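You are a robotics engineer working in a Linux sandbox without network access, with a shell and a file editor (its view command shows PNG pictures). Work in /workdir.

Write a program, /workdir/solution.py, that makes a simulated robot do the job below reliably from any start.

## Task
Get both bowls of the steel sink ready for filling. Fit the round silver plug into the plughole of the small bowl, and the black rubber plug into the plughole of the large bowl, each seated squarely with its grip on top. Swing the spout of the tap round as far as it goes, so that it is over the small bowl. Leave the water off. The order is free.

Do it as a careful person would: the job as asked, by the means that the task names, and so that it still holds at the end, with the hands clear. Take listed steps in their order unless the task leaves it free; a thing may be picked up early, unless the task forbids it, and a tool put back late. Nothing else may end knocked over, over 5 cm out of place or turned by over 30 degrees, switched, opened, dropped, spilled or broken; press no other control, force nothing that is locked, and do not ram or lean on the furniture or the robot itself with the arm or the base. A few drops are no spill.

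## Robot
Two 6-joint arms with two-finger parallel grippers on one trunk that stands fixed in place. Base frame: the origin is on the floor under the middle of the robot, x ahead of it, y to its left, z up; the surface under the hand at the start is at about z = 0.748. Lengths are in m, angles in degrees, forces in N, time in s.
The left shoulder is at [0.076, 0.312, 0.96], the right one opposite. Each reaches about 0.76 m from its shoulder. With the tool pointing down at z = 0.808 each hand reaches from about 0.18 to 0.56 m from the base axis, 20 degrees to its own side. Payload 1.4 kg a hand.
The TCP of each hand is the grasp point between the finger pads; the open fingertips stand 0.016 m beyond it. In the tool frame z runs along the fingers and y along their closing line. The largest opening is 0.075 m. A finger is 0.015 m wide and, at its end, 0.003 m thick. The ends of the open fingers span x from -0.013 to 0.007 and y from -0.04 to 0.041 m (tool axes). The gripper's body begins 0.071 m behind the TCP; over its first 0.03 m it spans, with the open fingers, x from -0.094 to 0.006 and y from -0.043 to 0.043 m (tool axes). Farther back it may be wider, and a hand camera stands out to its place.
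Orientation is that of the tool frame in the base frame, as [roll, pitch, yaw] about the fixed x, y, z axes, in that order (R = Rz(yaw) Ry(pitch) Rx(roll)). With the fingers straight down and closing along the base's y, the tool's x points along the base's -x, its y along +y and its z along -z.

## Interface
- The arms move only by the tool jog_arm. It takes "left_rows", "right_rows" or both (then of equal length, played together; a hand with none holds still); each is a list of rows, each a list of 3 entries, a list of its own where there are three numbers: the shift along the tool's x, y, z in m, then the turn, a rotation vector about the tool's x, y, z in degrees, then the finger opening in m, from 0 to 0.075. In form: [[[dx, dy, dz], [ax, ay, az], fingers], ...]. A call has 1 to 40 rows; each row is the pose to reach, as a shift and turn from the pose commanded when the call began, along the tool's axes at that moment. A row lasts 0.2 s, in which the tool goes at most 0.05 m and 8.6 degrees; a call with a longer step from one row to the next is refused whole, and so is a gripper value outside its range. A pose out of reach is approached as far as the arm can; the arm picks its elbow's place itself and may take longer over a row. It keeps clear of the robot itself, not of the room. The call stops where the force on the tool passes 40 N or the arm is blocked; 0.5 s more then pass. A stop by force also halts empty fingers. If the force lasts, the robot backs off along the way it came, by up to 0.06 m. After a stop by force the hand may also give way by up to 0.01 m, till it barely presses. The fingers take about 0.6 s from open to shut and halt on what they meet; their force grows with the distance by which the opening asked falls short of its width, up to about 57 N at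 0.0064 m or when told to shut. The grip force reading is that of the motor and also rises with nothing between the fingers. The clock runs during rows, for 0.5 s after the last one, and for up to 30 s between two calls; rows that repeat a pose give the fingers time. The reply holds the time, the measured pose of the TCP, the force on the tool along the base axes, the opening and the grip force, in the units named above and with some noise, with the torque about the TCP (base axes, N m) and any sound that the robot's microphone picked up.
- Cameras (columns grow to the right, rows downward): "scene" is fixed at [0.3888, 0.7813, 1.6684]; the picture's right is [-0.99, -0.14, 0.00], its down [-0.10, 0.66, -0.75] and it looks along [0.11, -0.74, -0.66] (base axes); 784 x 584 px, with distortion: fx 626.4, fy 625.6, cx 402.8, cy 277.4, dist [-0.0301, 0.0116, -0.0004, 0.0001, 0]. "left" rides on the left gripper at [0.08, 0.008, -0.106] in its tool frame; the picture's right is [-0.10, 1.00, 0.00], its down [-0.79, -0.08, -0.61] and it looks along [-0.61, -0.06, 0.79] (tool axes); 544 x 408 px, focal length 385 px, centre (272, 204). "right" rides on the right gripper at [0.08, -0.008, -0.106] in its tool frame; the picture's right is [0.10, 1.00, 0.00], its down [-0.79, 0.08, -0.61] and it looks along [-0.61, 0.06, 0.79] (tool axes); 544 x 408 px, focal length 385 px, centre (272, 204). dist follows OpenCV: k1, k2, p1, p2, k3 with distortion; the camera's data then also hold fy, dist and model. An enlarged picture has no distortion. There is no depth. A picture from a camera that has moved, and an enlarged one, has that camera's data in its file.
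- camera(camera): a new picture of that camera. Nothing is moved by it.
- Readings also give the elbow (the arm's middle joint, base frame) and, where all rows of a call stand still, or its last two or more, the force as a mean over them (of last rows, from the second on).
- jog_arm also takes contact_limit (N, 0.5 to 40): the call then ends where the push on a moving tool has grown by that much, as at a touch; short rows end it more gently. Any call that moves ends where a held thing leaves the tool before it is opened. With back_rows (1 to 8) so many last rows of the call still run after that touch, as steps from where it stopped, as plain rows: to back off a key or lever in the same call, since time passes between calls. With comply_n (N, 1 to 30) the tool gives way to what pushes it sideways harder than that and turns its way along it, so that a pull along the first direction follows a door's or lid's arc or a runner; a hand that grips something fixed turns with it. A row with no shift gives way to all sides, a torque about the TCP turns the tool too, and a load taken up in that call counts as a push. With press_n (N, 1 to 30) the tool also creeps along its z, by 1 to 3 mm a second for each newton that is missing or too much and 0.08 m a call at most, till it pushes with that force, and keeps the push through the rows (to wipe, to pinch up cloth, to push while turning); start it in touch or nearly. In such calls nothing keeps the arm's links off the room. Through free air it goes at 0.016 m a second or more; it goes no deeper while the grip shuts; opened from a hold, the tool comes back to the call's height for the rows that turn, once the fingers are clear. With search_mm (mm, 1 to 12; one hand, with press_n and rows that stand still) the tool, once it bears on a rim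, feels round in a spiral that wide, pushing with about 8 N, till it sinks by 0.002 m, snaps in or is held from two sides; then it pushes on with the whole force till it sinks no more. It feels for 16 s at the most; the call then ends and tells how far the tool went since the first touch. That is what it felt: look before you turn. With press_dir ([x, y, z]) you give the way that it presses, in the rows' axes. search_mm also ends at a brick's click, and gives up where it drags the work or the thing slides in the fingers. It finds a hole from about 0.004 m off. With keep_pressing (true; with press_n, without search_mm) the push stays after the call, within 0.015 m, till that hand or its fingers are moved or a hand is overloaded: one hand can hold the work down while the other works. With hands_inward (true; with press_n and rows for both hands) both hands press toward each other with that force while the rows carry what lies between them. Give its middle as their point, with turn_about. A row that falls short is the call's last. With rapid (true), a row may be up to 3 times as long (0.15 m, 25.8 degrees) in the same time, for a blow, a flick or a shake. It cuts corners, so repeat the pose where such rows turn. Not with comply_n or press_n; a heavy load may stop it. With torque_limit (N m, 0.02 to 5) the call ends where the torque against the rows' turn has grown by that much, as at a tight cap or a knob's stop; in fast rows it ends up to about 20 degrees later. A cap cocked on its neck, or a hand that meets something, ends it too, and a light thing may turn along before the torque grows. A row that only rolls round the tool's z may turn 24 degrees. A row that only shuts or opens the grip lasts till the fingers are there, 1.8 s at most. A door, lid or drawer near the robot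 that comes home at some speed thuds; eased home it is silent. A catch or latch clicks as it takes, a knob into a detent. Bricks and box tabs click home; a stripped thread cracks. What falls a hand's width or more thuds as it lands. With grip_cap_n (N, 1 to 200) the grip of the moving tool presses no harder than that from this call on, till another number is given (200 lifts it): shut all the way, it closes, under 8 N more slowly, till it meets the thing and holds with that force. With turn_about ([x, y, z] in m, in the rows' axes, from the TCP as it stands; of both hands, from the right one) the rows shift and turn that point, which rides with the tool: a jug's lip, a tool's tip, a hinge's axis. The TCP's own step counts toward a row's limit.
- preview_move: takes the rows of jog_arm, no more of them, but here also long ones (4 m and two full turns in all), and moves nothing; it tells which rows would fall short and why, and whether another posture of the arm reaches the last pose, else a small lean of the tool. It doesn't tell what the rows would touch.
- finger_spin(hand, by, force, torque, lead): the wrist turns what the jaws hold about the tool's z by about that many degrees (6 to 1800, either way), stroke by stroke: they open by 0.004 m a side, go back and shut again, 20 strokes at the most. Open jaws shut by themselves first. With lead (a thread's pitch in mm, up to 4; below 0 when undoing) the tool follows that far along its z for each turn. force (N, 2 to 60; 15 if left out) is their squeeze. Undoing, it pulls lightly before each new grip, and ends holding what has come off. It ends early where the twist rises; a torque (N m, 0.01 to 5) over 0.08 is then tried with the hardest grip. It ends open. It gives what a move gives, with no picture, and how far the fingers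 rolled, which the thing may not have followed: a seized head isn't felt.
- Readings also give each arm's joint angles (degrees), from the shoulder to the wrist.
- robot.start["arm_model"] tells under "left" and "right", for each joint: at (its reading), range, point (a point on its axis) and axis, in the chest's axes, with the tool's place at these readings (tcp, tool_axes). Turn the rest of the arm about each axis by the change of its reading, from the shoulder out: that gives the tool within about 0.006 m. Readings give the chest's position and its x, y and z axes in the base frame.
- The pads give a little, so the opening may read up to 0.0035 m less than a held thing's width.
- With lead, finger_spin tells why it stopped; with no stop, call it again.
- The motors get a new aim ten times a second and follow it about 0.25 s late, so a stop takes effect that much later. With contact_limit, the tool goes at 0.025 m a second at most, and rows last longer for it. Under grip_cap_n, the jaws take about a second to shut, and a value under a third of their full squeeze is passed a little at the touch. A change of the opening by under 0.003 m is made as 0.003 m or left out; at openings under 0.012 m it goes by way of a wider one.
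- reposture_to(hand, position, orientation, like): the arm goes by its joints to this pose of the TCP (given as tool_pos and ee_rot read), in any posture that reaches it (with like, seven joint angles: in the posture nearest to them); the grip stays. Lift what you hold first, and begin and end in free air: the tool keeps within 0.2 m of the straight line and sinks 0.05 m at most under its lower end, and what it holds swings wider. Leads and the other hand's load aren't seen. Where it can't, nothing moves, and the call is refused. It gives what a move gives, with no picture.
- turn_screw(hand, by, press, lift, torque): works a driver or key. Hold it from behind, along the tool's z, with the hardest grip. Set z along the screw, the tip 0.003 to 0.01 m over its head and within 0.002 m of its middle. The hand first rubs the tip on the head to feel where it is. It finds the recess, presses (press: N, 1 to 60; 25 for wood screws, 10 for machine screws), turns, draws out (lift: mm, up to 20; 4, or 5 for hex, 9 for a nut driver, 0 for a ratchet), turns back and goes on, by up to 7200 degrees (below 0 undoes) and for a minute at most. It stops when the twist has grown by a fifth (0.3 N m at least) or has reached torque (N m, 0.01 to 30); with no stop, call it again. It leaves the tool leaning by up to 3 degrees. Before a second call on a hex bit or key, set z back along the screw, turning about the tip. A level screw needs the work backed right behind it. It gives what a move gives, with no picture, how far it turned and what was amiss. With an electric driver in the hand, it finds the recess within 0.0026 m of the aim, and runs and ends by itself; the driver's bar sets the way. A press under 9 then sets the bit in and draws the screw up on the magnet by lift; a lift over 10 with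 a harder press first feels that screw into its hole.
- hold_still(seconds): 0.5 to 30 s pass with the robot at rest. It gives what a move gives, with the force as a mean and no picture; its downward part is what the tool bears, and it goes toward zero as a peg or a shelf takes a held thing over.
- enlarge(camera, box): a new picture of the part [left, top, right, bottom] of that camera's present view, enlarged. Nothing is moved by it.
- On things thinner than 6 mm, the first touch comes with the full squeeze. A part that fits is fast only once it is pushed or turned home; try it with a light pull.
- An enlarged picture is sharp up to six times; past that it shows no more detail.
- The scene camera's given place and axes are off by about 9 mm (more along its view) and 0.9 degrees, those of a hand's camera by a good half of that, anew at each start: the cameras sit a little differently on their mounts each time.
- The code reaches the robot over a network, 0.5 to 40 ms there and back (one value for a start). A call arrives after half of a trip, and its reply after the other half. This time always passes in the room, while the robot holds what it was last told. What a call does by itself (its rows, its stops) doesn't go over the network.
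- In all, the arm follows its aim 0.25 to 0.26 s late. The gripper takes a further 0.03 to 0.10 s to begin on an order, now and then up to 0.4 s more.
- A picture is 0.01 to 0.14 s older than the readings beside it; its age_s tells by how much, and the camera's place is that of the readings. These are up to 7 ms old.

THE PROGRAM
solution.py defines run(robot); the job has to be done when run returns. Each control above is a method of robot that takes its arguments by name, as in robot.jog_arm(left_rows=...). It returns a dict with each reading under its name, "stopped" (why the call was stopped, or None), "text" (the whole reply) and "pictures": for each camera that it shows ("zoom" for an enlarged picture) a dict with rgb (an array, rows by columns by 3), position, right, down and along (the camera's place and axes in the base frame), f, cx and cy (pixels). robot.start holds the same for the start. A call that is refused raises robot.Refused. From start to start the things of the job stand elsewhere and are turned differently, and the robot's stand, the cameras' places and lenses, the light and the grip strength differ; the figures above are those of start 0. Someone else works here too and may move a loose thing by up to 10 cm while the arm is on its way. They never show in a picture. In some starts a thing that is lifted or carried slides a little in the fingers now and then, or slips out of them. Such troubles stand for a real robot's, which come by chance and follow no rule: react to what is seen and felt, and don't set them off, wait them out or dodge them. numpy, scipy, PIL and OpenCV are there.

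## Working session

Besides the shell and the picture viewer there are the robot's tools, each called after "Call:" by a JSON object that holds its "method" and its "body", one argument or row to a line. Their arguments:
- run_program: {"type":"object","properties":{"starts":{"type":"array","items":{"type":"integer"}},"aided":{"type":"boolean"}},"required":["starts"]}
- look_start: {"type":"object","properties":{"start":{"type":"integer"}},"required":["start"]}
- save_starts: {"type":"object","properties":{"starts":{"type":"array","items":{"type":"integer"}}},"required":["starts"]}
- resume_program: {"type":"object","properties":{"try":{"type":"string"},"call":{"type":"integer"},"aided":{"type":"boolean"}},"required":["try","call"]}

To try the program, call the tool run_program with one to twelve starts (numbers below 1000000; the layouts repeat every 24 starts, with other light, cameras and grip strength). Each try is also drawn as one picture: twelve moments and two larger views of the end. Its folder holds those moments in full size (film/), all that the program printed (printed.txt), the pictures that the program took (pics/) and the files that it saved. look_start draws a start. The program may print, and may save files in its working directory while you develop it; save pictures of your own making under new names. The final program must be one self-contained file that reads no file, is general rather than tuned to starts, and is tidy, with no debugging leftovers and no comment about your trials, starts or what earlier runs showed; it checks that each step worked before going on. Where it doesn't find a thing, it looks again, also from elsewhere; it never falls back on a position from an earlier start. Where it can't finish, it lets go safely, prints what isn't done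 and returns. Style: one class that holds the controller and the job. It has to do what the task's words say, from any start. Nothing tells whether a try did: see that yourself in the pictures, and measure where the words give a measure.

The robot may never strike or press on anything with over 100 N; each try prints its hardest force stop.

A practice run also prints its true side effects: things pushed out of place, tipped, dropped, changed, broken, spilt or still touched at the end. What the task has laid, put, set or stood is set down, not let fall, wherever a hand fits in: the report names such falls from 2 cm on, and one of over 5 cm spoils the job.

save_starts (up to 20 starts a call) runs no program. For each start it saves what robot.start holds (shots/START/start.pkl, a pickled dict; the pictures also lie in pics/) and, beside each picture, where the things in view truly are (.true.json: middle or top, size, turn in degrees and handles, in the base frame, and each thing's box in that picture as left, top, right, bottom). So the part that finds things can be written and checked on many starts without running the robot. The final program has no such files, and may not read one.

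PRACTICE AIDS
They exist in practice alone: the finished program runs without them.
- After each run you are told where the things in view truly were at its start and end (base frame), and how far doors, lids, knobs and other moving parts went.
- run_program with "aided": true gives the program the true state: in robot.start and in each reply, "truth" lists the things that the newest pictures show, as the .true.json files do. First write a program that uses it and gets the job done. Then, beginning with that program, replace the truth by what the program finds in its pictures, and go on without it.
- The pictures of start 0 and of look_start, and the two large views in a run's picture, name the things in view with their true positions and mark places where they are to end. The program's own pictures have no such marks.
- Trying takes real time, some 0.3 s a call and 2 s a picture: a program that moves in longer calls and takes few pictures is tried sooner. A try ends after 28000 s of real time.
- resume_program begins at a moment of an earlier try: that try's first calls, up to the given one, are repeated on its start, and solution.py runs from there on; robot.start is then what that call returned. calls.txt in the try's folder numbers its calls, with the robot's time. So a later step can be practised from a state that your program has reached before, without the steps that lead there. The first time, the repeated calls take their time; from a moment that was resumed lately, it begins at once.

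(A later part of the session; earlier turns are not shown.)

```bash
cd /workdir/dev; cat src/b_job.py | head -420
```

```text
class SinkJob:
    """The controller of the two arms, and the job. A step that does not work raises RuntimeError."""

    def __init__(self, robot):
        self.robot, self.state = robot, robot.start
        self.arms = [self.make_arm("left", 1), self.make_arm("right", -1)]
        self.plugs = [self.make_plug("silver plug", SILVER_PARTS, 0.023, self.arms[0], SMALL_BOWL, SILVER_SPOTS),
                      self.make_plug("black plug", BLACK_PARTS, 0.043, self.arms[1], LARGE_BOWL, BLACK_SPOTS)]
        self.scene, self.scene_twist = None, None
        self.spout, self.swung = None, False

    def make_arm(self, side, sign):
        """origin and twist turn the arm's readings into the sink's frame; doubt is how far off that may be."""
        arm = SimpleNamespace(side=side, sign=sign, base=np.array([0.06, 0.3 * sign, 0.96]), origin=np.zeros(3),
                              twist=np.eye(3), doubt=0.04, load=None, mount=None)
        arm.aim, arm.opening = self.joints(arm), min(self.width(arm), 0.075)
        return arm

    @staticmethod
    def make_plug(name, parts, knob_height, arm, bowl, spots):
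        return SimpleNamespace(name=name, arm=arm, hole=bowl[0], knob=knob_height * UP, spots=np.array(spots),
                               places=level_places(arm.sign, 0.004, 0.01),
                               foot=None, seated=False, soft=parts[0][0],
                               disc_top=parts[0][1][1][1], top=parts[-1][1][-1][1], grip_width=2 * parts[-1][1][1][0],
                               parts=[(dark, np.vstack([ring(r, z) for r, z in steps])) for dark, steps in parts])

    # Readings

    def tool(self, arm):
        """The tool's position and axes in the sink's frame."""
        axes = Rotation.from_euler("xyz", self.state[f"{arm.side}_ee_rot"], degrees=True).as_matrix()
        return self.state[f"{arm.side}_tool_pos"] - arm.origin, axes @ arm.twist

    def pose(self, arm):
        return pose_of(*self.tool(arm))

    def width(self, arm):
        return self.state[f"{arm.side}_grip_width"]

    def held(self, arm):
        """The foot and the axis of the plug in a hand, in the sink's frame."""
        position, axes = self.tool(arm)
        return position + axes @ arm.load[0], axes @ arm.load[1]

    def posture(self, arm, poses):
        return solve_arm(poses[..., :3] + arm.origin - arm.base, orientation(poses) @ arm.twist.T)

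    def joints(self, arm):
        return self.posture(arm, self.pose(arm))[0]

    def anchor(self, arm, seen, known, error):
        """Corrects the arm's readings by a landmark that is at known, but was seen elsewhere and turned by error."""
        position, axes = self.tool(arm)
        arm.twist = arm.twist @ axes.T @ error.T @ axes
        arm.origin = arm.origin + position + (seen - position) @ error - known

    # Motion

    def jog(self, arm, rows, aim):
        """Plays rows that end at the joint angles aim; a stop leaves the arm aiming at where it is."""
        self.state = self.robot.jog_arm(**{f"{arm.side}_rows": rows})
        arm.aim = self.joints(arm) if self.state["stopped"] else aim
        if arm.load and self.width(arm) < 0.005:
            arm.load = None
            raise RuntimeError("it slipped out of the fingers")
        if self.state["stopped"]:
            raise RuntimeError(f"the {arm.side} arm was stopped: {self.state['stopped']}")

    def command(self, arm, aims):
        """Plays joint aims as rows; the first step is halved, as it may have friction's slack to take up."""
        position, axes = place_tool(arm.aim)
        rows = []
        for joints in [(arm.aim + aims[0]) / 2, *aims, aims[-1]]:
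            to_position, to_axes = place_tool(joints)
            rows.append([((to_position - position) @ axes).tolist(),
                         Rotation.from_matrix(axes.T @ to_axes).as_rotvec(degrees=True).tolist(), arm.opening])
        self.jog(arm, rows, aims[-1])

    def glide(self, arm, poses):
        """Goes through the poses, one a row, with each joint's aim leading by its lag."""
        for batch in np.array_split(self.posture(arm, poses)[0], len(poses) // 30 + 1):
            lead, aims = np.clip(arm.aim - self.joints(arm), -1.5 * LAG, 1.5 * LAG), []
            for joints, step in zip(batch, np.diff(batch, axis=0, prepend=[self.joints(arm)])):
                lead = np.clip(lead + 6 * step, np.minimum(lead, -LAG), np.maximum(lead, LAG))
                aims.append(joints + lead)
            self.command(arm, aims)

    def relax(self, arm):
        """Takes any push off the hand by aiming at where it is."""
        self.command(arm, np.linspace(arm.aim, self.joints(arm), 4)[1:])

    def settle(self, arm, pose):
        """Goes slowly and straight to a pose nearby, and corrects what friction leaves over."""
        for _ in range(5):
            self.glide(arm, between([self.pose(arm), pose], 0.008))
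            miss = np.abs(self.pose(arm) - pose)[:3]
            if np.all(miss < [0.0015, 0.0015, 0.0025]) or miss.max() > 0.02:
                break
        if miss.max() > 0.006:
            raise RuntimeError(f"the {arm.side} hand does not get to its place")

    def rise(self, arm, height):
        self.glide(arm, between([self.pose(arm), raised(self.pose(arm), height)], 0.008))

    def set_fingers(self, arm, opening):
        arm.opening = opening
        self.jog(arm, [[[0, 0, 0], [0, 0, 0], opening]] * 4, arm.aim)

    def press_down(self, arm, pose):
        """Lowers the hand through a pose until what it bears on holds it back, and takes the push off again."""
        for depth in np.arange(0, pose[2], 0.004):
            self.glide(arm, raised(pose, -depth)[None])
            if self.pose(arm)[2] - pose[2] + depth > 0.007:
                break
        self.relax(arm)

    def travel(self, arm, goal):
        self.glide(arm, between(self.route(arm, self.pose(arm), goal), 0.018))
        if np.linalg.norm(self.pose(arm)[:3] - goal[:3]) > 0.025:
            raise RuntimeError(f"the {arm.side} hand does not get to its place")

    def park(self, arm):
        rest = np.r_[[0.27, 0.38 * arm.sign, 1.05] - arm.origin, 20 * arm.sign, 25, 0]
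        if np.linalg.norm((self.pose(arm) - rest) * POSE_SCALE) > 0.03:
            self.travel(arm, rest)

    # Planning

    def balls(self, arm):
        """Balls that cover the fingers and what they hold, and balls that cover the rest of the hand."""
        front = both_fingers(FINGER_BALLS, 0.02 if arm.load else arm.opening)
        if arm.load:
            foot, axis = arm.load
            front.append(np.column_stack([ring(0.027, 0.008, 10) @ tilt_to(axis).T + foot, np.full(10, 0.009)]))
        return np.vstack(front), np.vstack([BODY_BALLS, CAMERA_BALL * [1, arm.sign, 1, 1]])

    def clearance(self, points, loose=True):
        """Distance from everything but the floor of the bowls; the spout and the plugs count if loose."""
        rods = list(FIXED_RODS)
        if loose and self.spout is not None:
            rods += [(on_spout(a, self.spout), on_spout(b, self.spout), 0.015) for a, b, _ in SPOUT_RODS]
        gap = np.minimum(wall_distance(points), rod_distance(points, rods))
        for plug in self.plugs:
            if loose and plug.foot is not None:
                x, y, z = np.moveaxis(points - plug.foot, -1, 0)
                for radius, top in ((0.035, plug.disc_top), (0.012, plug.top)):
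                    gap = np.minimum(gap, np.hypot(np.maximum(np.hypot(x, y) - radius, 0), np.maximum(z - top, 0)))
        return gap

    def tightness(self, arm, poses, loose=True):
        """For each pose, how tight it is for each part of the arm, for its reach and for each joint."""
        joints, stretch, links = self.posture(arm, poses)
        balls = np.vstack(self.balls(arm))
        hand = poses[..., None, :3] + balls[:, :3] @ orientation(poses).swapaxes(-1, -2)
        points = np.concatenate([hand, links + arm.base - arm.origin], -2)
        gap = np.minimum(self.clearance(points, loose), points[..., 2] + 0.01) - np.r_[balls[:, 3], [LINK_RADIUS] * 4]
        spare = np.minimum(joints - JOINT_RANGE[:, 0], JOINT_RANGE[:, 1] - joints)
        return np.maximum(np.concatenate([1 - gap / ROOM, (stretch[..., None] - 0.49) / 0.024, 1 - spare / 10], -1), 0)

    @staticmethod
    def penalty(tight):
        return (tight ** 3).sum(-1) + 100 * np.maximum(tight.max(-1) - TOO_TIGHT, 0)

    def route(self, arm, start, goal):
        """The corners of a short way between two poses that keeps clear of everything."""
        def tightest(corners):
            return self.tightness(arm, between(corners, 0.006)).max()

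        def corners_of(vias):
            ends = [np.broadcast_to(end, vias.shape[:-2] + (1, 6)) for end in (start, goal)]
            return np.concatenate([ends[0], vias, ends[1]], -2)

        def cost(vias):
            corners = corners_of(vias)
            legs = np.diff(corners, axis=1)
            poses = corners[:, :-1, None] + np.linspace(0.125, 1, 8)[:, None] * legs[:, :, None]
            penalty = self.penalty(self.tightness(arm, poses))
            return (np.linalg.norm(legs * POSE_SCALE, axis=-1) * (1 + 10 * penalty.mean(-1))).sum(-1) \
                + 0.3 * penalty.max((1, 2))

        ends = self.tightness(arm, np.array([start, goal])).max(1)
        if tightest([start, goal]) < max(0.2, ends.max() + 0.02) and ends[1] < TOO_TIGHT:
            return np.array([start, goal])
        straight, over = np.linspace(start, goal, 4)[1:3], np.array([start, goal])
        over[:, 2] = np.maximum(over[:, 2], RIM + 0.1)
        spread = np.array([0.03, 0.03, 0.03, 8, 8, 0])
        vias, _ = min((minimise(cost, guess, spread, count=80) for guess in (straight, over)), key=lambda best: best[1])
        if tightest(corners_of(vias)) > max(TOO_TIGHT + 0.05, ends[0] + 0.05):
            raise RuntimeError(f"the {arm.side} hand has no clear way")
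        return corners_of(vias)

    @staticmethod
    def heading_to(arm, point):
        x, y, _ = point + arm.origin - arm.base
        return np.degrees(np.arctan2(y, x))

    def viewpoint(self, arm, target, radius, wish):
        """A pose near the wished one, and no lower, from which the hand's camera sees all of a round target."""
        eye, camera_axes, field = arm.mount
        front = self.balls(arm)[0]
        shade = np.arcsin(front[:, 3] / np.linalg.norm(front[:, :3] - eye, axis=1))
        shares = np.linspace(0.1, 0.8, 8)

        def cost(poses):
            axes = orientation(poses)
            sight = np.einsum("ni,nij->nj", target - poses[:, :3], axes) - eye
            size = radius / np.linalg.norm(sight, axis=1)
            x, y, z = (sight @ camera_axes).T
            x, y = np.arctan2([x, y], z)
            line = poses[:, None, :3] + (eye + shares[:, None] * sight[:, None]) @ axes.swapaxes(1, 2)
            faults = np.column_stack([
                np.abs(x) + size - field[0], size - y - field[1], y + size - 0.5 * field[1],
                shade + size[:, None] - angle_between(sight[:, None], front[:, :3] - eye),
                (shares * radius - self.clearance(line, loose=False)) / 0.2, (wish[2] - poses[:, 2]) / 0.1])
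            return (20 * self.penalty(self.tightness(arm, poses)) + (np.maximum(faults / 0.03, 0) ** 2).sum(1)
                    + (((poses - wish) * POSE_SCALE / 0.08) ** 2).sum(1))

        return minimise(cost, wish, np.array([0.03, 0.04, 0.02, 12, 8, 0]), rounds=20)[0]

    def overview(self, arm, target, aside=0.0):
        """A viewpoint for a place on the sink from well above the rim."""
        wish = np.r_[target[0] - 0.1, target[1] + aside, RIM + 0.09, self.heading_to(arm, target), 10, 0]
        return self.viewpoint(arm, target, 0.06, wish)

    def hand_poses(self, arm, point, leans):
        """For each lean: poses that bite on a point, over a fan of headings."""
        headings = self.heading_to(arm, point) + HEADING_FAN
        return holding(point, BITE, lattice(leans, headings, [0.0])[:, [1, 0, 2]].reshape(len(leans), -1, 3))

    def working_cost(self, arm, poses):
        """The cost of working at each pose and a little above it, with the headings nearest to straight cheapest."""
        wrist_turn = np.linalg.norm(self.posture(arm, poses)[0][..., 4:] - [90, 0], axis=-1)
        return sum(self.penalty(self.tightness(arm, raised(poses, height), loose))
                   for height, loose in ((0.0, False), (0.03, True))) + (wrist_turn / 80) ** 2

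    def choose_grasp(self, plug, foot):
        """The grasp of a plug at a place, and how badly its lean, give or take a little, suits the plughole."""
        leans = np.arange(0.0, 63, 2)
        picks, puts = (self.hand_poses(plug.arm, place + plug.knob, leans) for place in (foot, plug.hole))
        pick_costs, put_costs = (self.working_cost(plug.arm, poses) for poses in (picks, puts))
        misfits = uniform_filter1d(np.log1p(put_costs.min(1)), 5, mode="nearest")
        best = (pick_costs.min(1) + misfits + 0.01 * leans).argmin()
        return picks[best, pick_costs[best].argmin()], misfits[best] + 0.1 * pick_costs[best].min()

    def placing_pose(self, arm, goal, headings=None):
        """The best pose that stands the held plug squarely on a goal."""
        foot, axis = arm.load
        lean, bank = np.degrees([np.arctan2(-axis[0], -axis[2]), np.arcsin(axis[1])])
        headings = self.heading_to(arm, goal) + HEADING_FAN if headings is None else headings
        poses = holding(goal, foot, lattice(headings, [lean], [bank]))
        return poses[self.working_cost(arm, raised(poses, 0.007)).argmin()]

    def choose_goal(self, plug):
        """The plughole, if the hand gets at it with its present hold; or else the spot that gives the best new hold."""
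        def too_tight(goal):
            return self.tightness(plug.arm, raised(self.placing_pose(plug.arm, goal), 0.007)).max() > TOO_TIGHT

        if not too_tight(plug.hole):
            return plug.hole
        spots = [spot for spot in level_places(plug.arm.sign, 0.045, 0.05) if not too_tight(spot)]
        if not spots:
            raise RuntimeError("there is no place to take a new hold on it")
        return min(spots, key=lambda spot: self.choose_grasp(plug, spot)[1])

    @staticmethod
    def pushing_poses(headings, skew, lean):
        """Poses with the flank of the shut fingers against the nozzle, for the spout at each of the headings."""
        poses = np.array([np.r_[on_spout(NOZZLE + [0, 0.019, 0], heading), heading - 180 + skew, lean, 0]
                          for heading in headings])
        poses[:, :3] += orientation(poses) @ [0.01, 0, 0.012]
        return poses

    def plan_stroke(self):
        """The arm, spout headings and poses for the push that can take the spout farthest."""
        headings = np.arange(self.spout + 11, 118, -2.5)
        strokes = []
        for arm in self.arms:
            for skew, lean in lattice(np.arange(-30, 41, 10), np.arange(40, 86, 5)):
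                poses = self.pushing_poses(headings, skew, lean)
                tight = self.tightness(arm, poses, loose=False)
                count = np.r_[tight.max(1) > 0.7, True].argmax()
                cost = self.penalty(tight[:count]).sum() / 20 + (skew / 40) ** 2 + ((lean - 65) / 40) ** 2 - count
                strokes.append((cost, arm, headings[:count], poses[:count]))
        _, arm, headings, poses = min(strokes, key=lambda stroke: stroke[0])
        if len(poses) < 8:
            raise RuntimeError("it is out of reach")
        return arm, headings, poses

    # Sight

    def calibrate_hand(self, arm):
        """Finds where the hand's camera sits from the outline of the fingers in its first picture."""
        view = make_view(self.robot.start["pictures"][arm.side])
        position, axes = self.tool(arm)
        view.origin, view.axes = (view.origin - position) @ axes, axes.T @ view.axes
        edges = joined(along_path(finger, 0.0015) for finger in both_fingers(FINGER_OUTLINE, arm.opening))
        shifts = lattice(about(0.014, 0.001), about(0.014, 0.001), about(0.016, 0.002)) @ view.axes.T
        eye, camera_axes, score = align_camera(view, edges, shifts, [0.005, 0.008])
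        if score < 0.5:
            eye, camera_axes = view.origin, view.axes
        arm.mount = eye, camera_axes, np.arctan(view.centre / view.focal) - 0.04

    def locate_sink(self):
        """Finds the sink in the scene camera; between tries the hands go up, out of its sight."""
        picture = self.robot.start["pictures"]["scene"]
        shifts = lattice(np.arange(0.45, 0.8, 0.006), np.arange(-0.6, 0.05, 0.006), [FLOOR_HEIGHT])
        for arm in self.arms + [None]:
            view = make_view(picture)
            origin, axes, score = align_camera(view, sink_edges(), shifts, [0.015, 0.017])
            if score > 0.45:
                break
            if arm is None:
                raise RuntimeError("it is not to be seen")
            pose = self.pose(arm)
            self.glide(arm, between([pose, np.r_[pose[:2], 1.05, pose[3], 25, 0]], 0.018))
            picture = self.robot.camera(camera="scene")["pictures"]["scene"]
        for arm in self.arms:
            arm.origin = np.r_[(view.origin - origin)[:2], FLOOR_HEIGHT]
        self.scene, self.scene_twist = view, axes @ view.axes.T
        view.origin, view.axes = origin, axes

    def scene_view(self, points):
        """An enlarged picture of the part of the scene round some points."""
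        uv = project(self.scene, points)
        box = np.clip([uv.min(0) - 15, uv.max(0) + 15], 0, self.scene.free.shape[::-1]).astype(int)
        view = make_view(self.robot.enlarge(camera="scene", box=box.ravel().tolist())["pictures"]["zoom"])
        view.origin, view.axes = self.scene.origin, self.scene_twist @ view.axes
        return view

    def hand_view(self, arm):
        """A picture from the resting hand, with the fingers and their rack masked."""
        self.state = self.robot.hold_still(seconds=0.5)
        view = make_view(self.robot.camera(camera=arm.side)["pictures"][arm.side])
        position, axes = self.tool(arm)
        view.origin, view.axes = position + axes @ arm.mount[0], axes @ arm.mount[1]
        view.free[RACK_ROW:] = 0
        outline = np.vstack([FINGER_OUTLINE, [[0.005, 0.035, -0.06], [-0.06, 0.002, -0.05]]])
        for finger in both_fingers(outline, self.width(arm)):
            blank(view, position + finger @ axes.T, 2)
        return view

    def held_shape(self, plug):
        """The parts of a held plug; the grip squashes a soft one."""
        across = self.tool(plug.arm)[1][:, 1]
        squash = plug.soft * max(1 - (self.width(plug.arm) + 0.0015) / plug.grip_width, 0)
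        return [(dark, cloud - squash * np.outer(cloud @ across, across)) for dark, cloud in plug.parts]

    def sight_plug_from_afar(self, plug):
        """Looks for the plug with the scene camera; in it, a bright plug cannot be told from its plughole."""
        view = self.scene_view(plug.places)
        unlike_hole = (np.linalg.norm(plug.places - plug.hole, axis=1) > 0.03) | plug.soft
        foot, _, score = find_plug(view, plug.parts, plug.places[unlike_hole])
        if score < 0.5:
            return False
        ground = 0.0 if foot[2] < RIM / 2 else RIM + RIB
        plug.foot = foot + (foot - view.origin) * (ground - foot[2]) / (foot[2] - view.origin[2])
        return True

    def sight_plug(self, plug, around, reach):
        """Looks with the hand for the plug, standing within reach of a place."""
        arm, view = plug.arm, self.hand_view(plug.arm)
        bare_hole = not plug.soft and find_plughole(view, plug.hole)
        if bare_hole:
            blank(view, ring(FLANGE, 0) + bare_hole[0], 2)
        places = plug.places[np.linalg.norm((plug.places - around)[:, :2], axis=1) < reach]
        places = places[sample(view.free, project(view, places + 0.02 * UP)) > 0]
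        places = np.vstack([places, around + lattice(*[about(0.006, 0.002)] * 3)])
        if arm.doubt > 0.02:
            places = np.vstack([places + height * UP for height in about(0.03, 0.015)])
        foot, axis, score = find_plug(view, plug.parts, places)
        ground = 0.0 if foot[2] < RIM / 2 else RIM + RIB
        if score < 0.48 or angle_between(axis, UP) > np.radians(15) or abs(foot[2] - ground) > 0.018 + arm.doubt:
            return False
        if arm.doubt:
            position = self.tool(arm)[0]
            known = position + (foot - position) @ tilt_to(axis)
            known[2] = ground
            if plug.foot is not None and np.linalg.norm(known - plug.foot) < arm.doubt:
                known = plug.foot
            self.anchor(arm, foot, known, tilt_to(axis))
            foot, arm.doubt = known, 0.02
        plug.foot = foot
        return True

    def sight_load(self, plug):
        """Measures how the plug sits in the fingers; gives the picture with the plug masked."""
        arm, view = plug.arm, self.hand_view(plug.arm)
        (position, axes), axis = self.tool(arm), self.held(arm)[1]
        knobs = position + (BITE + lattice(about(0.009, 0.002), [0.0], about(0.009, 0.002))) @ axes.T
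        foot, axis, score = find_plug(view, self.held_shape(plug), knobs - plug.knob[2] * axis, axis)
        if score > 0.42 and np.linalg.norm(foot + plug.knob[2] * axis - knobs.mean(0)) < 0.016:
            arm.load = (foot - position) @ axes, axis @ axes
        foot, axis = self.held(arm)
        blank(view, self.held_shape(plug)[0][1] @ tilt_to(axis).T + foot, 3)
        return view

    def sight_plughole(self, plug):
        """Corrects the arm's readings by the dots of the plughole, if they show."""
        found = find_plughole(self.sight_load(plug) if plug.arm.load else self.hand_view(plug.arm), plug.hole)
        if found:
            self.anchor(plug.arm, found[0], plug.hole, found[1])
            plug.arm.doubt = 0.0
        return bool(found)

    def sight_flange(self, plug, view):
        """Corrects the arm's readings by what shows of the plughole round the held plug, which stands on the floor."""
        expected = np.r_[plug.hole[:2], self.held(plug.arm)[0][2]]
        middle, score = trace_plughole(view, expected, 0.018 + plug.arm.doubt)
        if score > 0.25:
            self.anchor(plug.arm, middle, plug.hole, np.eye(3))
            plug.arm.doubt = 0.0
        return score > 0.25

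    def search_places(self, plug):
        """Where to look for a plug: where it last was, where the scene camera sees it, then all around."""
        if plug.foot is not None:
            yield plug.foot
        self.park(plug.arm)
```

```bash
cd /workdir/dev; cat src/b_job.py | tail -n +421; cat src/c_debug.py; cat t_sink.py; cat rep.py; cat common.py; cat build.sh
```

```text
        if self.sight_plug_from_afar(plug):
            yield plug.foot
        plug.foot = None
        yield from [plug.hole, *plug.spots]

    def locate_plug(self, plug):
        for target in self.search_places(plug):
            self.travel(plug.arm, self.overview(plug.arm, target))
            if self.sight_plug(plug, target, 0.16):
                return
        raise RuntimeError("it is not to be seen")

    def spout_views(self):
        """Pictures of the spout, each with how far off it may be: from the scene camera, then from the hands."""
        sweep = np.array([TAP] + [on_spout(NOZZLE, heading) for heading in SPOUT_RANGE])
        yield self.scene_view(sweep), 0.006
        for arm in self.arms:
            self.park(arm)
        yield self.scene_view(sweep), 0.006
        for arm in self.arms:
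            target = sweep.mean(0)
            wish = np.r_[target[0] - 0.2, target[1] + 0.05 * arm.sign, RIM + 0.25, self.heading_to(arm, target), 35, 0]
            self.set_fingers(arm, OPEN)
            self.travel(arm, self.viewpoint(arm, target, 0.08, wish))
            view = self.hand_view(arm)
            self.park(arm)
            yield view, 0.012 + arm.doubt / 2

    def locate_spout(self):
        for view, slack in self.spout_views():
            heading, score = find_spout(view, slack)
            if score > 0.45:
                self.spout = heading
                return
        raise RuntimeError("it is not to be seen")

    # The job

    def take_bearings(self, plug):
        """Corrects the arm's readings by a look at the plughole, or at the plug where that covers it."""
        self.travel(plug.arm, self.overview(plug.arm, plug.hole))
        if not self.sight_plughole(plug):
            self.locate_plug(plug)

    def look_closely(self, plug):
        """Looks at the standing plug from near its grasp, with the fingertips above its knob."""
        wish = raised(self.choose_grasp(plug, plug.foot)[0], plug.top + 0.02 - plug.knob[2])
        self.travel(plug.arm, self.viewpoint(plug.arm, plug.foot + 0.012 * UP, 0.015, wish))
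        return self.sight_plug(plug, plug.foot, 0.13)

    def pick_up(self, plug):
        arm = plug.arm
        self.set_fingers(arm, OPEN)
        if plug.foot is None or np.linalg.norm(self.pose(arm)[:3] - plug.foot) > 0.12:
            self.locate_plug(plug)
        for _ in range(5):
            before = plug.foot
            if not self.look_closely(plug):
                self.locate_plug(plug)
            elif np.linalg.norm(plug.foot - before) < 0.015:
                break
        else:
            plug.foot = None
            raise RuntimeError("it is not to be seen from close by")
        grasp, _ = self.choose_grasp(plug, plug.foot)
        if self.tightness(arm, grasp, loose=False).max() > 0.95:
            raise RuntimeError("it is out of reach")
        self.travel(arm, raised(grasp, 0.025))
        for _ in range(3):
            self.settle(arm, grasp)
            if not self.sight_plug(plug, plug.foot, 0.02):
                raise RuntimeError("it is not between the fingers")
            grasp = holding(plug.foot + plug.knob, BITE, grasp[3:])
            miss = np.abs(self.pose(arm) - grasp)[:3].max()
            if miss < 0.003:
                break
            if miss > 0.015:
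                raise RuntimeError("it is not between the fingers")
        self.set_fingers(arm, 0.0)
        if not 0.01 < self.width(arm) < 0.03:
            raise RuntimeError("the fingers missed its grip")
        position, axes = self.tool(arm)
        arm.load = (plug.foot - position) @ axes * [1, 0, 1], UP @ axes
        plug.foot = None
        self.rise(arm, 0.02)
        self.sight_load(plug)

    def look_past(self, plug):
        """Looks past the held plug at the plughole, from one side and then from the other."""
        for aside in (0.07, -0.07):
            wish = raised(self.placing_pose(plug.arm, plug.hole), 0.03) + [0, aside, 0, 0, 0, 0]
            self.travel(plug.arm, self.viewpoint(plug.arm, plug.hole, 0.033 + plug.arm.doubt / 2, wish))
            if self.sight_plughole(plug):
                return
        if plug.arm.doubt:
            raise RuntimeError("its plughole is not to be seen")

    def stand_on(self, plug, goal):
        """Stands the held plug on a goal and presses it down; on the plughole, again until it is centred."""
        arm, drift, looked_past = plug.arm, np.zeros(3), False
        pose = self.placing_pose(arm, goal)
        for tries_left in reversed(range(5)):
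            self.travel(arm, raised(pose, 0.02))
            self.sight_load(plug)
            pose = self.placing_pose(arm, goal - drift, pose[3:4])
            self.settle(arm, raised(pose, 0.012))
            self.press_down(arm, pose)
            view = self.sight_load(plug)
            if goal is not plug.hole or not tries_left:
                return
            drift[:2] += 0.6 * np.clip(self.held(arm)[0] - goal, -0.008, 0.008)[:2]
            sure = self.sight_flange(plug, view) or looked_past
            if sure and np.linalg.norm((self.held(arm)[0] - goal)[:2]) < 0.003:
                return
            self.rise(arm, 0.02)
            if not sure:
                self.look_past(plug)
                looked_past = True
            pose = self.placing_pose(arm, goal - drift, pose[3:4])

    def let_go(self, plug):
        """Frees the knob, then opens wide and looks whether the plug stands squarely in its plughole."""
        arm = plug.arm
        plug.foot, arm.load = self.held(arm)[0], None
        self.set_fingers(arm, plug.grip_width + 0.01)
        self.rise(arm, 0.008)
        self.set_fingers(arm, OPEN)
        seen = self.sight_plug(plug, plug.foot, 0.02)
        self.rise(arm, 0.035)
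        plug.seated = seen and np.linalg.norm((plug.foot - plug.hole)[:2]) < 0.005

    def fit_plug(self, plug):
        if not plug.arm.load:
            self.pick_up(plug)
        self.stand_on(plug, self.choose_goal(plug))
        self.let_go(plug)

    def check_plug(self, plug):
        """Looks whether a seated plug is still in its plughole."""
        self.locate_plug(plug)
        plug.seated = np.linalg.norm((plug.foot - plug.hole)[:2]) < 0.018

    def push_spout(self):
        """One stroke on the spout; it is swung home when the hand gets no farther."""
        self.locate_spout()
        arm, headings, poses = self.plan_stroke()
        self.set_fingers(arm, 0.0)
        self.travel(arm, poses[0])
        for step in range(1, len(poses)):
            self.glide(arm, poses[step:step + 1])
            distances = np.linalg.norm(poses[:, :3] - self.pose(arm)[:3], axis=1)
            stalled = distances[step] > 0.018
            if stalled:
                break
        self.glide(arm, poses[max(step - 7, 0):step][::-1])
        self.spout = felt = headings[distances.argmin()]
        self.park(arm)
        self.locate_spout()
        self.swung = stalled and abs(self.spout - felt) < 10 and inside_bowl(on_spout(NOZZLE, self.spout), SMALL_BOWL) > 0.02

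    def check_spout(self):
        """Looks whether the spout is still at its stop."""
        stop = self.spout
        self.locate_spout()
        self.swung = self.spout < stop + 3

    def survey(self):
        self.locate_sink()
        self.locate_spout()
        self.withdraw()
        for plug in self.plugs:
            self.sight_plug_from_afar(plug)
        for plug in self.plugs[::-1]:
            self.attempt(plug.name, self.take_bearings, plug)
            self.withdraw()

    def put_down_here(self, plug):
        self.press_down(plug.arm, self.pose(plug.arm))
        self.let_go(plug)

    def withdraw(self):
        """Takes both hands away from the sink; a plug still held is first set down."""
        for plug in self.plugs:
            if plug.arm.load:
                self.attempt(plug.name, self.put_down_here, plug)
            if not self.attempt(f"{plug.arm.side} arm", self.park, plug.arm):
                self.attempt(f"{plug.arm.side} arm", self.rise, plug.arm, 0.04)
                self.attempt(f"{plug.arm.side} arm", self.park, plug.arm)

    def attempt(self, name, step, *arguments):
        """Runs a step and tells whether it went through."""
        try:
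            step(*arguments)
        except (RuntimeError, self.robot.Refused) as trouble:
            print(f"{name}: {trouble}")
            return False
        return True

    def undone(self):
        return [f"the {plug.name} is not in its plughole" for plug in self.plugs if not plug.seated] \
            + ["the spout is not at its stop over the small bowl"] * (not self.swung)

    def work_on_plug(self, plug):
        for _ in range(6):
            if not plug.seated:
                self.attempt(plug.name, self.fit_plug, plug)
        self.withdraw()

    def work(self):
        """Does what is still undone, each bowl while the spout is over the other, and looks at it all once more."""
        self.work_on_plug(self.plugs[0])
        for _ in range(4):
            if not self.swung and not self.attempt("spout", self.push_spout):
                self.withdraw()
        self.work_on_plug(self.plugs[1])
        for plug in self.plugs:
            if plug.seated:
                self.attempt(plug.name, self.check_plug, plug)
                self.withdraw()
        if self.swung:
            self.attempt("spout", self.check_spout)

    def run(self):
        for arm in self.arms:
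            self.calibrate_hand(arm)
        if self.attempt("sink", self.survey):
            for _ in range(3):
                if self.undone():
                    self.work()
        print("Not done: " + "; ".join(self.undone()) if self.undone() else "Done.")


def run(robot):
    SinkJob(robot).run()


# ---------------- debugging tail (not part of the final program) ----------------
import pickle, traceback, time as _time
_LOG = open("debug.txt", "w")
_N = [0]
_JOB = [None]
_REC = []
def log(*a):
    _LOG.write(" ".join(str(x) for x in a) + "\n"); _LOG.flush()
def mm(v): return str((np.asarray(v) * 1000).round(1).tolist()).replace(" ", "")
def dg(v): return str(np.round(v, 1).tolist()).replace(" ", "")
def ps(p): return mm(p[:3]) + dg(p[3:])
def _save(view, pts, text, **more):
    _N[0] += 1
    d = {k: v for k, v in vars(view).items() if k not in ("log", "slopes")}
    pickle.dump(dict(d, rgb=cv2.imencode(".png", np.clip(np.exp(view.log) - 9.5, 0, 255).astype(np.uint8))[1], free=cv2.imencode(".png", view.free)[1], **more), open(f"view_{_N[0]:03d}.pkl", "wb"))
    im = np.clip(np.exp(view.log) - 10, 0, 255); im = (255 * (im / 255) ** 0.75).astype(np.uint8)
    im[view.free == 0] = im[view.free == 0] * 0.8 + [0, 0, 40]
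    for u in (project(view, pts) if len(pts) else []):
        if np.abs(u).max() < 2000: cv2.circle(im, tuple(np.round(u).astype(int).tolist()), 1, (0, 255, 0), -1)
    cv2.putText(im, f"{_N[0]} {text}", (4, im.shape[0] - 8), 0, 0.6, (255, 255, 0), 2)
    cv2.imwrite(f"dbg_{_N[0]:03d}.jpg", im[..., ::-1])
    return _N[0]
_find_plug, _find_plughole, _find_spout, _align = find_plug, find_plughole, find_spout, align_camera
def find_plug(view, parts, places, axis=UP):
    foot, ax, score = _find_plug(view, parts, places, axis)
    place = lambda p: p @ tilt_to(ax).T + foot
    n = _save(view, place(silhouette(view, parts, place, 0.004)[0]), f"plug {score:.2f}", foot=foot, axis=ax, parts=parts, score=score)
    log(f"   #{n} plug", mm(foot), "tilt", dg(np.degrees(ax[:2])), f"score {score:.2f}")
    return foot, ax, score
def find_plughole(view, expected):
    r = _find_plughole(view, expected)
    if traceback.extract_stack()[-2].name == "sight_plug":
        if r: log("   bare hole")
        return r
    n = _save(view, ring(DOT_CIRCLE, 0, 12)[1::2] @ r[1].T + r[0] if r else [], "hole" if r else "NO hole", hole=r, expected=expected)
    log(f"   #{n} hole", r and (mm(r[0] - expected), dg(Rotation.from_matrix(r[1]).as_rotvec(degrees=True))))
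    return r
_trace = trace_plughole
def trace_plughole(view, expected, reach):
    r = _trace(view, expected, reach)
    n = _save(view, np.vstack([ring(DOT_CIRCLE, 0, 12)[1::2], ring(FLANGE, 0)]) + r[0], f"flange {r[1]:.2f}", flange=r, expected=expected)
    log(f"   #{n} flange", mm(r[0] - expected), f"z {expected[2]*1e3:.1f} score {r[1]:.2f}")
    return r
def find_spout(view, slack):
    h, s = _find_spout(view, slack)
    n = _save(view, np.vstack([on_spout(np.linspace(a, b, 6), h) for a, b, _ in SPOUT_RODS]), f"spout {h} {s:.2f}")
    log(f"   #{n} spout", h, f"{s:.2f}")
    return h, s
def align_camera(*a):
    r = _align(*a); log("   align", mm(r[0]), f"{r[2]:.2f}"); return r
class Debug(SinkJob):
    def jog(self, arm, rows, aim):
        try: super().jog(arm, rows, aim)
        finally:
            s = self.state
            _REC.append(dict(side=arm.side, rows=rows, aim=arm.aim, load=bool(arm.load), state={k: v for k, v in s.items() if k not in ("pictures", "truth")}))
            log(f"      jog {arm.side[0]} t{s['time_s']} n{len(rows)}", ps(self.pose(arm)), "lead", dg(arm.aim - self.joints(arm)), "F", s[arm.side + "_ft_force"], "w", s[arm.side + "_grip_width"], s[arm.side + "_grip_force"], s["stopped"] or "", [(k, v) for k, v in s.items() if "reach" in k] or "", [(k, v) for k, v in s.items() if "sound" in k or "hear" in k] or "")
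def _wrap(name):
    f = getattr(SinkJob, name)
    def g(self, *a, **k):
        d = [getattr(x, "name", None) or getattr(x, "side", None) or (ps(x) if isinstance(x, np.ndarray) and x.shape == (6,) else x if np.isscalar(x) else "") for x in a]
        log(" " * (2 if name in ("travel", "settle", "rise") else 0) + name, *d)
        try: r = f(self, *a, **k)
        except RuntimeError as e:
            log("!!", name, e); raise
        if name in ("sight_plughole", "sight_plug"): log("   origin", mm(a[0].arm.origin), "twist", dg(Rotation.from_matrix(a[0].arm.twist).as_rotvec(degrees=True)), a[0].arm.doubt, r)
        if name == "sight_load": log("   load", mm(a[0].arm.load[0]), dg(np.degrees([np.arctan2(-a[0].arm.load[1][0], -a[0].arm.load[1][2]), a[0].arm.load[1][1]])), True)
        return r
    setattr(Debug, name, g)
for _n in "travel settle rise press_down park sight_plughole sight_plug sight_load locate_plug locate_spout pick_up look_past stand_on take_bearings sight_flange fit_plug push_spout let_go check_plug check_spout put_down_here".split(): _wrap(_n)
def run(robot):
    job = _JOB[0] = Debug(robot)
    try: job.run()
    except Exception:
        log(traceback.format_exc()); print(traceback.format_exc()[-900:])
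    pickle.dump((dict((k, v) for k, v in robot.start.items() if k != "pictures"), _REC), open("rec.pkl", "wb"))
    print("END", [(p.seated, p.foot is not None and mm(p.foot - p.hole)) for p in job.plugs], job.swung, job.spout, "pics", _N[0], "t", job.state["time_s"])
import main as M; from main import *; from common import load
import sys,glob,time
S=sorted(int(p.split('/')[-2]) for p in glob.glob('../shots/*/start.pkl'))
if len(sys.argv)>1: S=[s for s in S if s>=int(sys.argv[1]) and s<=int(sys.argv[2])]
for s in S:
    st,th=load(s); o=np.array(th['large bowl plughole']['top']) if 'large bowl plughole' in th else np.array(load(s%24)[1]['large bowl plughole']['top'])
    v=make_view(st['pictures']['scene']); t=time.time()
    shifts = lattice(np.arange(0.45, 0.8, 0.006), np.arange(-0.6, 0.05, 0.006), [FLOOR_HEIGHT])
    org,ax,sc=align_camera(v,sink_edges(),shifts,[.015,.017])
    print(s,f'{sc:.2f}',((v.origin-org-o)*1e3).round(),Rotation.from_matrix(ax@v.axes.T).as_rotvec(degrees=True).round(1),f'{time.time()-t:.1f}s')
class Src:
    def __init__(s,p): s.p=p; s.t=open(p).read()
    def rep(s,old,new,n=1):
        assert s.t.count(old)==n,(s.t.count(old),old); s.t=s.t.replace(old,new)
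    def cut(s,start,end,new):
        i=s.t.index(start); j=s.t.index(end,i) if end else len(s.t); s.t=s.t[:i]+new+s.t[j:]
    def save(s): open(s.p,'w').write(s.t)
a,b,c=(Src('/workdir/dev/src/'+n) for n in ('a_head.py','b_job.py','c_debug.py'))
def save(): a.save(); b.save(); c.save()
import pickle, json, numpy as np, cv2
def load(i):
    s=pickle.load(open(f'/workdir/shots/{i}/start.pkl','rb'))
    th={}
    for c in ['scene','left','right']:
        for t in json.load(open(f'/workdir/shots/{i}/pics/000_{c}.true.json'))['things']:
            th.setdefault(t['name'],t)
    return s,th
def project(p,P):
    P=np.asarray(P,float)
    d=P-np.asarray(p['position'])
    z=d@np.asarray(p['along']); x=d@np.asarray(p['right'])/z; y=d@np.asarray(p['down'])/z
    if 'dist' in p:
        k1,k2,p1,p2,k3=p['dist']; r2=x*x+y*y
        g=1+k1*r2+k2*r2*r2+k3*r2**3
        x,y=x*g+2*p1*x*y+p2*(r2+2*x*x), y*g+p1*(r2+2*y*y)+2*p2*x*y
    return np.stack([p['f']*x+p['cx'],p.get('fy',p['f'])*y+p['cy']],-1)
def ray(p,uv):
    uv=np.asarray(uv,float)
    x=(uv[...,0]-p['cx'])/p['f']; y=(uv[...,1]-p['cy'])/p.get('fy',p['f'])
    if 'dist' in p:
        k1,k2,p1,p2,k3=p['dist']; x0,y0=x,y
        for _ in range(6):
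            r2=x*x+y*y; g=1+k1*r2+k2*r2*r2+k3*r2**3
            x,y=(x0-2*p1*x*y-p2*(r2+2*x*x))/g,(y0-p1*(r2+2*y*y)-2*p2*x*y)/g
    return x[...,None]*np.asarray(p['right'])+y[...,None]*np.asarray(p['down'])+np.asarray(p['along'])
def hit(p,uv,z):
    r=ray(p,uv); o=np.asarray(p['position'])
    return o+r*((z-o[2])/r[...,2])[...,None]
def rectify(p,org,z,xr,yr,res):
    xs=np.arange(xr[1],xr[0],-res); ys=np.arange(yr[1],yr[0],-res)
    X,Y=np.meshgrid(xs,ys,indexing='ij')
    uv=project(p,np.stack([X+org[0],Y+org[1],np.full_like(X,z)],-1)).astype(np.float32)
    return cv2.remap(p['rgb'],uv[...,0],uv[...,1],cv2.INTER_CUBIC)
def grid(im,xr,yr,res,step=0.05):
    im=im.copy()
    for x in np.arange(np.ceil(xr[0]/step)*step,xr[1],step):
        r=int(round((xr[1]-x)/res)); cv2.putText(im,f'{x:.2f}',(0,r),0,0.4,(255,255,0),1)
        for y in np.arange(np.ceil(yr[0]/step)*step,yr[1],step):
            c=int(round((yr[1]-y)/res)); cv2.drawMarker(im,(c,r),(0,255,0),cv2.MARKER_CROSS,5)
    for y in np.arange(np.ceil(yr[0]/step)*step,yr[1],step):
        c=int(round((yr[1]-y)/res)); cv2.putText(im,f'{y:.2f}',(c-14,12),0,0.35,(255,255,0),1)
    return im
def save(path,im): cv2.imwrite(path,np.ascontiguousarray(im[...,::-1]) if im.ndim==3 else im)
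#!/bin/bash
cd /workdir/dev; cat src/a_head.py src/b_job.py > main.py
if [ "$1" = final ]; then cp main.py ../solution.py; else cat main.py src/c_debug.py > ../solution.py; fi
python -m py_compile ../solution.py
```

Call:
{"method": "save_starts", "body": {
  "starts": [118,119,120,121,122,123,124,125,126,127,128,129,130,131,132,133,134,135,136,137]
}}

```text
shots/118: start.pkl, pics/000_scene.true.json, pics/000_right.true.json, pics/000_left.true.json
shots/119: start.pkl, pics/000_scene.true.json, pics/000_right.true.json, pics/000_left.true.json
shots/120: start.pkl, pics/000_scene.true.json, pics/000_right.true.json, pics/000_left.true.json
shots/121: start.pkl, pics/000_scene.true.json, pics/000_right.true.json, pics/000_left.true.json
shots/122: start.pkl, pics/000_scene.true.json, pics/000_right.true.json, pics/000_left.true.json
shots/123: start.pkl, pics/000_scene.true.json, pics/000_right.true.json, pics/000_left.true.json
shots/124: start.pkl, pics/000_scene.true.json, pics/000_right.true.json, pics/000_left.true.json
shots/125: start.pkl, pics/000_scene.true.json, pics/000_right.true.json, pics/000_left.true.json
shots/126: start.pkl, pics/000_scene.true.json, pics/000_right.true.json, pics/000_left.true.json
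shots/127: start.pkl, pics/000_scene.true.json, pics/000_right.true.json, pics/000_left.true.json
shots/128: start.pkl, pics/000_scene.true.json, pics/000_right.true.json, pics/000_left.true.json
shots/129: start.pkl, pics/000_scene.true.json, pics/000_right.true.json, pics/000_left.true.json
shots/130: start.pkl, pics/000_scene.true.json, pics/000_right.true.json, pics/000_left.true.json
shots/131: start.pkl, pics/000_scene.true.json, pics/000_right.true.json, pics/000_left.true.json
shots/132: start.pkl, pics/000_scene.true.json, pics/000_right.true.json, pics/000_left.true.json
shots/133: start.pkl, pics/000_scene.true.json, pics/000_right.true.json, pics/000_left.true.json
shots/134: start.pkl, pics/000_scene.true.json, pics/000_right.true.json, pics/000_left.true.json
shots/135: start.pkl, pics/000_scene.true.json, pics/000_right.true.json, pics/000_left.true.json
shots/136: start.pkl, pics/000_scene.true.json, pics/000_right.true.json, pics/000_left.true.json
shots/137: start.pkl, pics/000_scene.true.json, pics/000_right.true.json, pics/000_left.true.json
```

Call:
{"method": "save_starts", "body": {
  "starts": [138,139,140,141,142,143,144,145,146,147,148,149,150,151,152,153,154,155,156,157]
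}}

```text
shots/138: start.pkl, pics/000_scene.true.json, pics/000_right.true.json, pics/000_left.true.json
shots/139: start.pkl, pics/000_scene.true.json, pics/000_right.true.json, pics/000_left.true.json
shots/140: start.pkl, pics/000_scene.true.json, pics/000_right.true.json, pics/000_left.true.json
shots/141: start.pkl, pics/000_scene.true.json, pics/000_right.true.json, pics/000_left.true.json
shots/142: start.pkl, pics/000_scene.true.json, pics/000_right.true.json, pics/000_left.true.json
shots/143: start.pkl, pics/000_scene.true.json, pics/000_right.true.json, pics/000_left.true.json
shots/144: start.pkl, pics/000_scene.true.json, pics/000_right.true.json, pics/000_left.true.json
shots/145: start.pkl, pics/000_scene.true.json, pics/000_right.true.json, pics/000_left.true.json
shots/146: start.pkl, pics/000_scene.true.json, pics/000_right.true.json, pics/000_left.true.json
shots/147: start.pkl, pics/000_scene.true.json, pics/000_right.true.json, pics/000_left.true.json
shots/148: start.pkl, pics/000_scene.true.json, pics/000_right.true.json, pics/000_left.true.json
shots/149: start.pkl, pics/000_scene.true.json, pics/000_right.true.json, pics/000_left.true.json
shots/150: start.pkl, pics/000_scene.true.json, pics/000_right.true.json, pics/000_left.true.json
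shots/151: start.pkl, pics/000_scene.true.json, pics/000_right.true.json, pics/000_left.true.json
shots/152: start.pkl, pics/000_scene.true.json, pics/000_right.true.json, pics/000_left.true.json
shots/153: start.pkl, pics/000_scene.true.json, pics/000_right.true.json, pics/000_left.true.json
shots/154: start.pkl, pics/000_scene.true.json, pics/000_right.true.json, pics/000_left.true.json
shots/155: start.pkl, pics/000_scene.true.json, pics/000_right.true.json, pics/000_left.true.json
shots/156: start.pkl, pics/000_scene.true.json, pics/000_right.true.json, pics/000_left.true.json
shots/157: start.pkl, pics/000_scene.true.json, pics/000_right.true.json, pics/000_left.true.json
```

Call:
{"method": "save_starts", "body": {
  "starts": [158,159,160,161,162,163,164,165,166,167,168,169,170,171,172,173,174,175,176,177]
}}

```text
shots/158: start.pkl, pics/000_scene.true.json, pics/000_right.true.json, pics/000_left.true.json
shots/159: start.pkl, pics/000_scene.true.json, pics/000_right.true.json, pics/000_left.true.json
shots/160: start.pkl, pics/000_scene.true.json, pics/000_right.true.json, pics/000_left.true.json
shots/161: start.pkl, pics/000_scene.true.json, pics/000_right.true.json, pics/000_left.true.json
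shots/162: start.pkl, pics/000_scene.true.json, pics/000_right.true.json, pics/000_left.true.json
shots/163: start.pkl, pics/000_scene.true.json, pics/000_right.true.json, pics/000_left.true.json
shots/164: start.pkl, pics/000_scene.true.json, pics/000_right.true.json, pics/000_left.true.json
shots/165: start.pkl, pics/000_scene.true.json, pics/000_right.true.json, pics/000_left.true.json
shots/166: start.pkl, pics/000_scene.true.json, pics/000_right.true.json, pics/000_left.true.json
shots/167: start.pkl, pics/000_scene.true.json, pics/000_right.true.json, pics/000_left.true.json
shots/168: start.pkl, pics/000_scene.true.json, pics/000_right.true.json, pics/000_left.true.json
shots/169: start.pkl, pics/000_scene.true.json, pics/000_right.true.json, pics/000_left.true.json
shots/170: start.pkl, pics/000_scene.true.json, pics/000_right.true.json, pics/000_left.true.json
shots/171: start.pkl, pics/000_scene.true.json, pics/000_right.true.json, pics/000_left.true.json
shots/172: start.pkl, pics/000_scene.true.json, pics/000_right.true.json, pics/000_left.true.json
shots/173: start.pkl, pics/000_scene.true.json, pics/000_right.true.json, pics/000_left.true.json
shots/174: start.pkl, pics/000_scene.true.json, pics/000_right.true.json, pics/000_left.true.json
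shots/175: start.pkl, pics/000_scene.true.json, pics/000_right.true.json, pics/000_left.true.json
shots/176: start.pkl, pics/000_scene.true.json, pics/000_right.true.json, pics/000_left.true.json
shots/177: start.pkl, pics/000_scene.true.json, pics/000_right.true.json, pics/000_left.true.json
```

```bash
cd /workdir/dev; python t_sink.py > /tmp/sink0.txt; sort -k2 -n /tmp/sink0.txt | head -14; python - <<'E'
import re,numpy as np
R=[[float(x) for x in re.findall(r'-?\d+\.?\d*',l)] for l in open('/tmp/sink0.txt')]
R=np.array(R); print(len(R)); print(R[:,2:8].std(0), np.abs(R[:,2:8]).max(0)); print(R[np.abs(R[:,2:4]).max(1)>22][:,:8])
E
```

```text
25 0.47 [-26.  83.   9.] [0.5 0.1 0.1] 0.8s
141 0.48 [ 7. 12.  2.] [ 0.3 -0.2  0.3] 0.6s
158 0.58 [-5. -1. 10.] [ 0.1 -0.4  0.1] 0.8s
151 0.60 [ -7. -18.  -4.] [0.3 0.4 0.4] 0.8s
2 0.60 [-2.  9.  2.] [-0.5 -0.4 -0.3] 0.8s
136 0.61 [ 0. -9.  2.] [-0.2 -0.   0.2] 0.7s
14 0.62 [14. 11.  0.] [0.1 0.3 0.7] 0.8s
146 0.62 [15. 11.  8.] [ 0.7 -0.1 -1.1] 0.9s
21 0.62 [-8. -1.  6.] [ 0.7 -0.2 -0.2] 0.7s
110 0.63 [ -6. -13.  -5.] [-0.   0.5  0.3] 0.9s
145 0.63 [13. -1. -5.] [0.7 0.1 0.1] 0.8s
176 0.63 [  6.  12. -15.] [-0.2  0.2 -0.4] 0.8s
108 0.64 [23.  9.  2.] [-0.4 -0.5  0.8] 0.7s
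109 0.64 [ 18. -10.  -0.] [-0.7  0.1  0.4] 0.9s
104
[12.93397191 12.273917    8.64182391  0.39118902  0.47968724  0.43266132] [29.  83.  29.   0.9  1.3  1.3]
[[ 8.00e+00  7.60e-01 -2.30e+01 -1.40e+01 -2.00e+00 -3.00e-01  2.00e-01
   2.00e-01]
 [ 2.50e+01  4.70e-01 -2.60e+01  8.30e+01  9.00e+00  5.00e-01  1.00e-01
   1.00e-01]
 [ 1.00e+02  7.50e-01 -2.30e+01 -9.00e+00  4.00e+00 -1.00e-01  3.00e-01
   5.00e-01]
 [ 1.08e+02  6.40e-01  2.30e+01  9.00e+00  2.00e+00 -4.00e-01 -5.00e-01
   8.00e-01]
 [ 1.30e+02  6.50e-01  2.90e+01 -0.00e+00 -1.00e+00  2.00e-01  2.00e-01
   4.00e-01]
 [ 1.31e+02  6.90e-01 -2.90e+01 -9.00e+00  2.00e+00 -3.00e-01  3.00e-01
   2.00e-01]
 [ 1.57e+02  7.10e-01  2.40e+01 -3.00e+00 -5.00e+00  1.00e-01 -3.00e-01
  -7.00e-01]]
```

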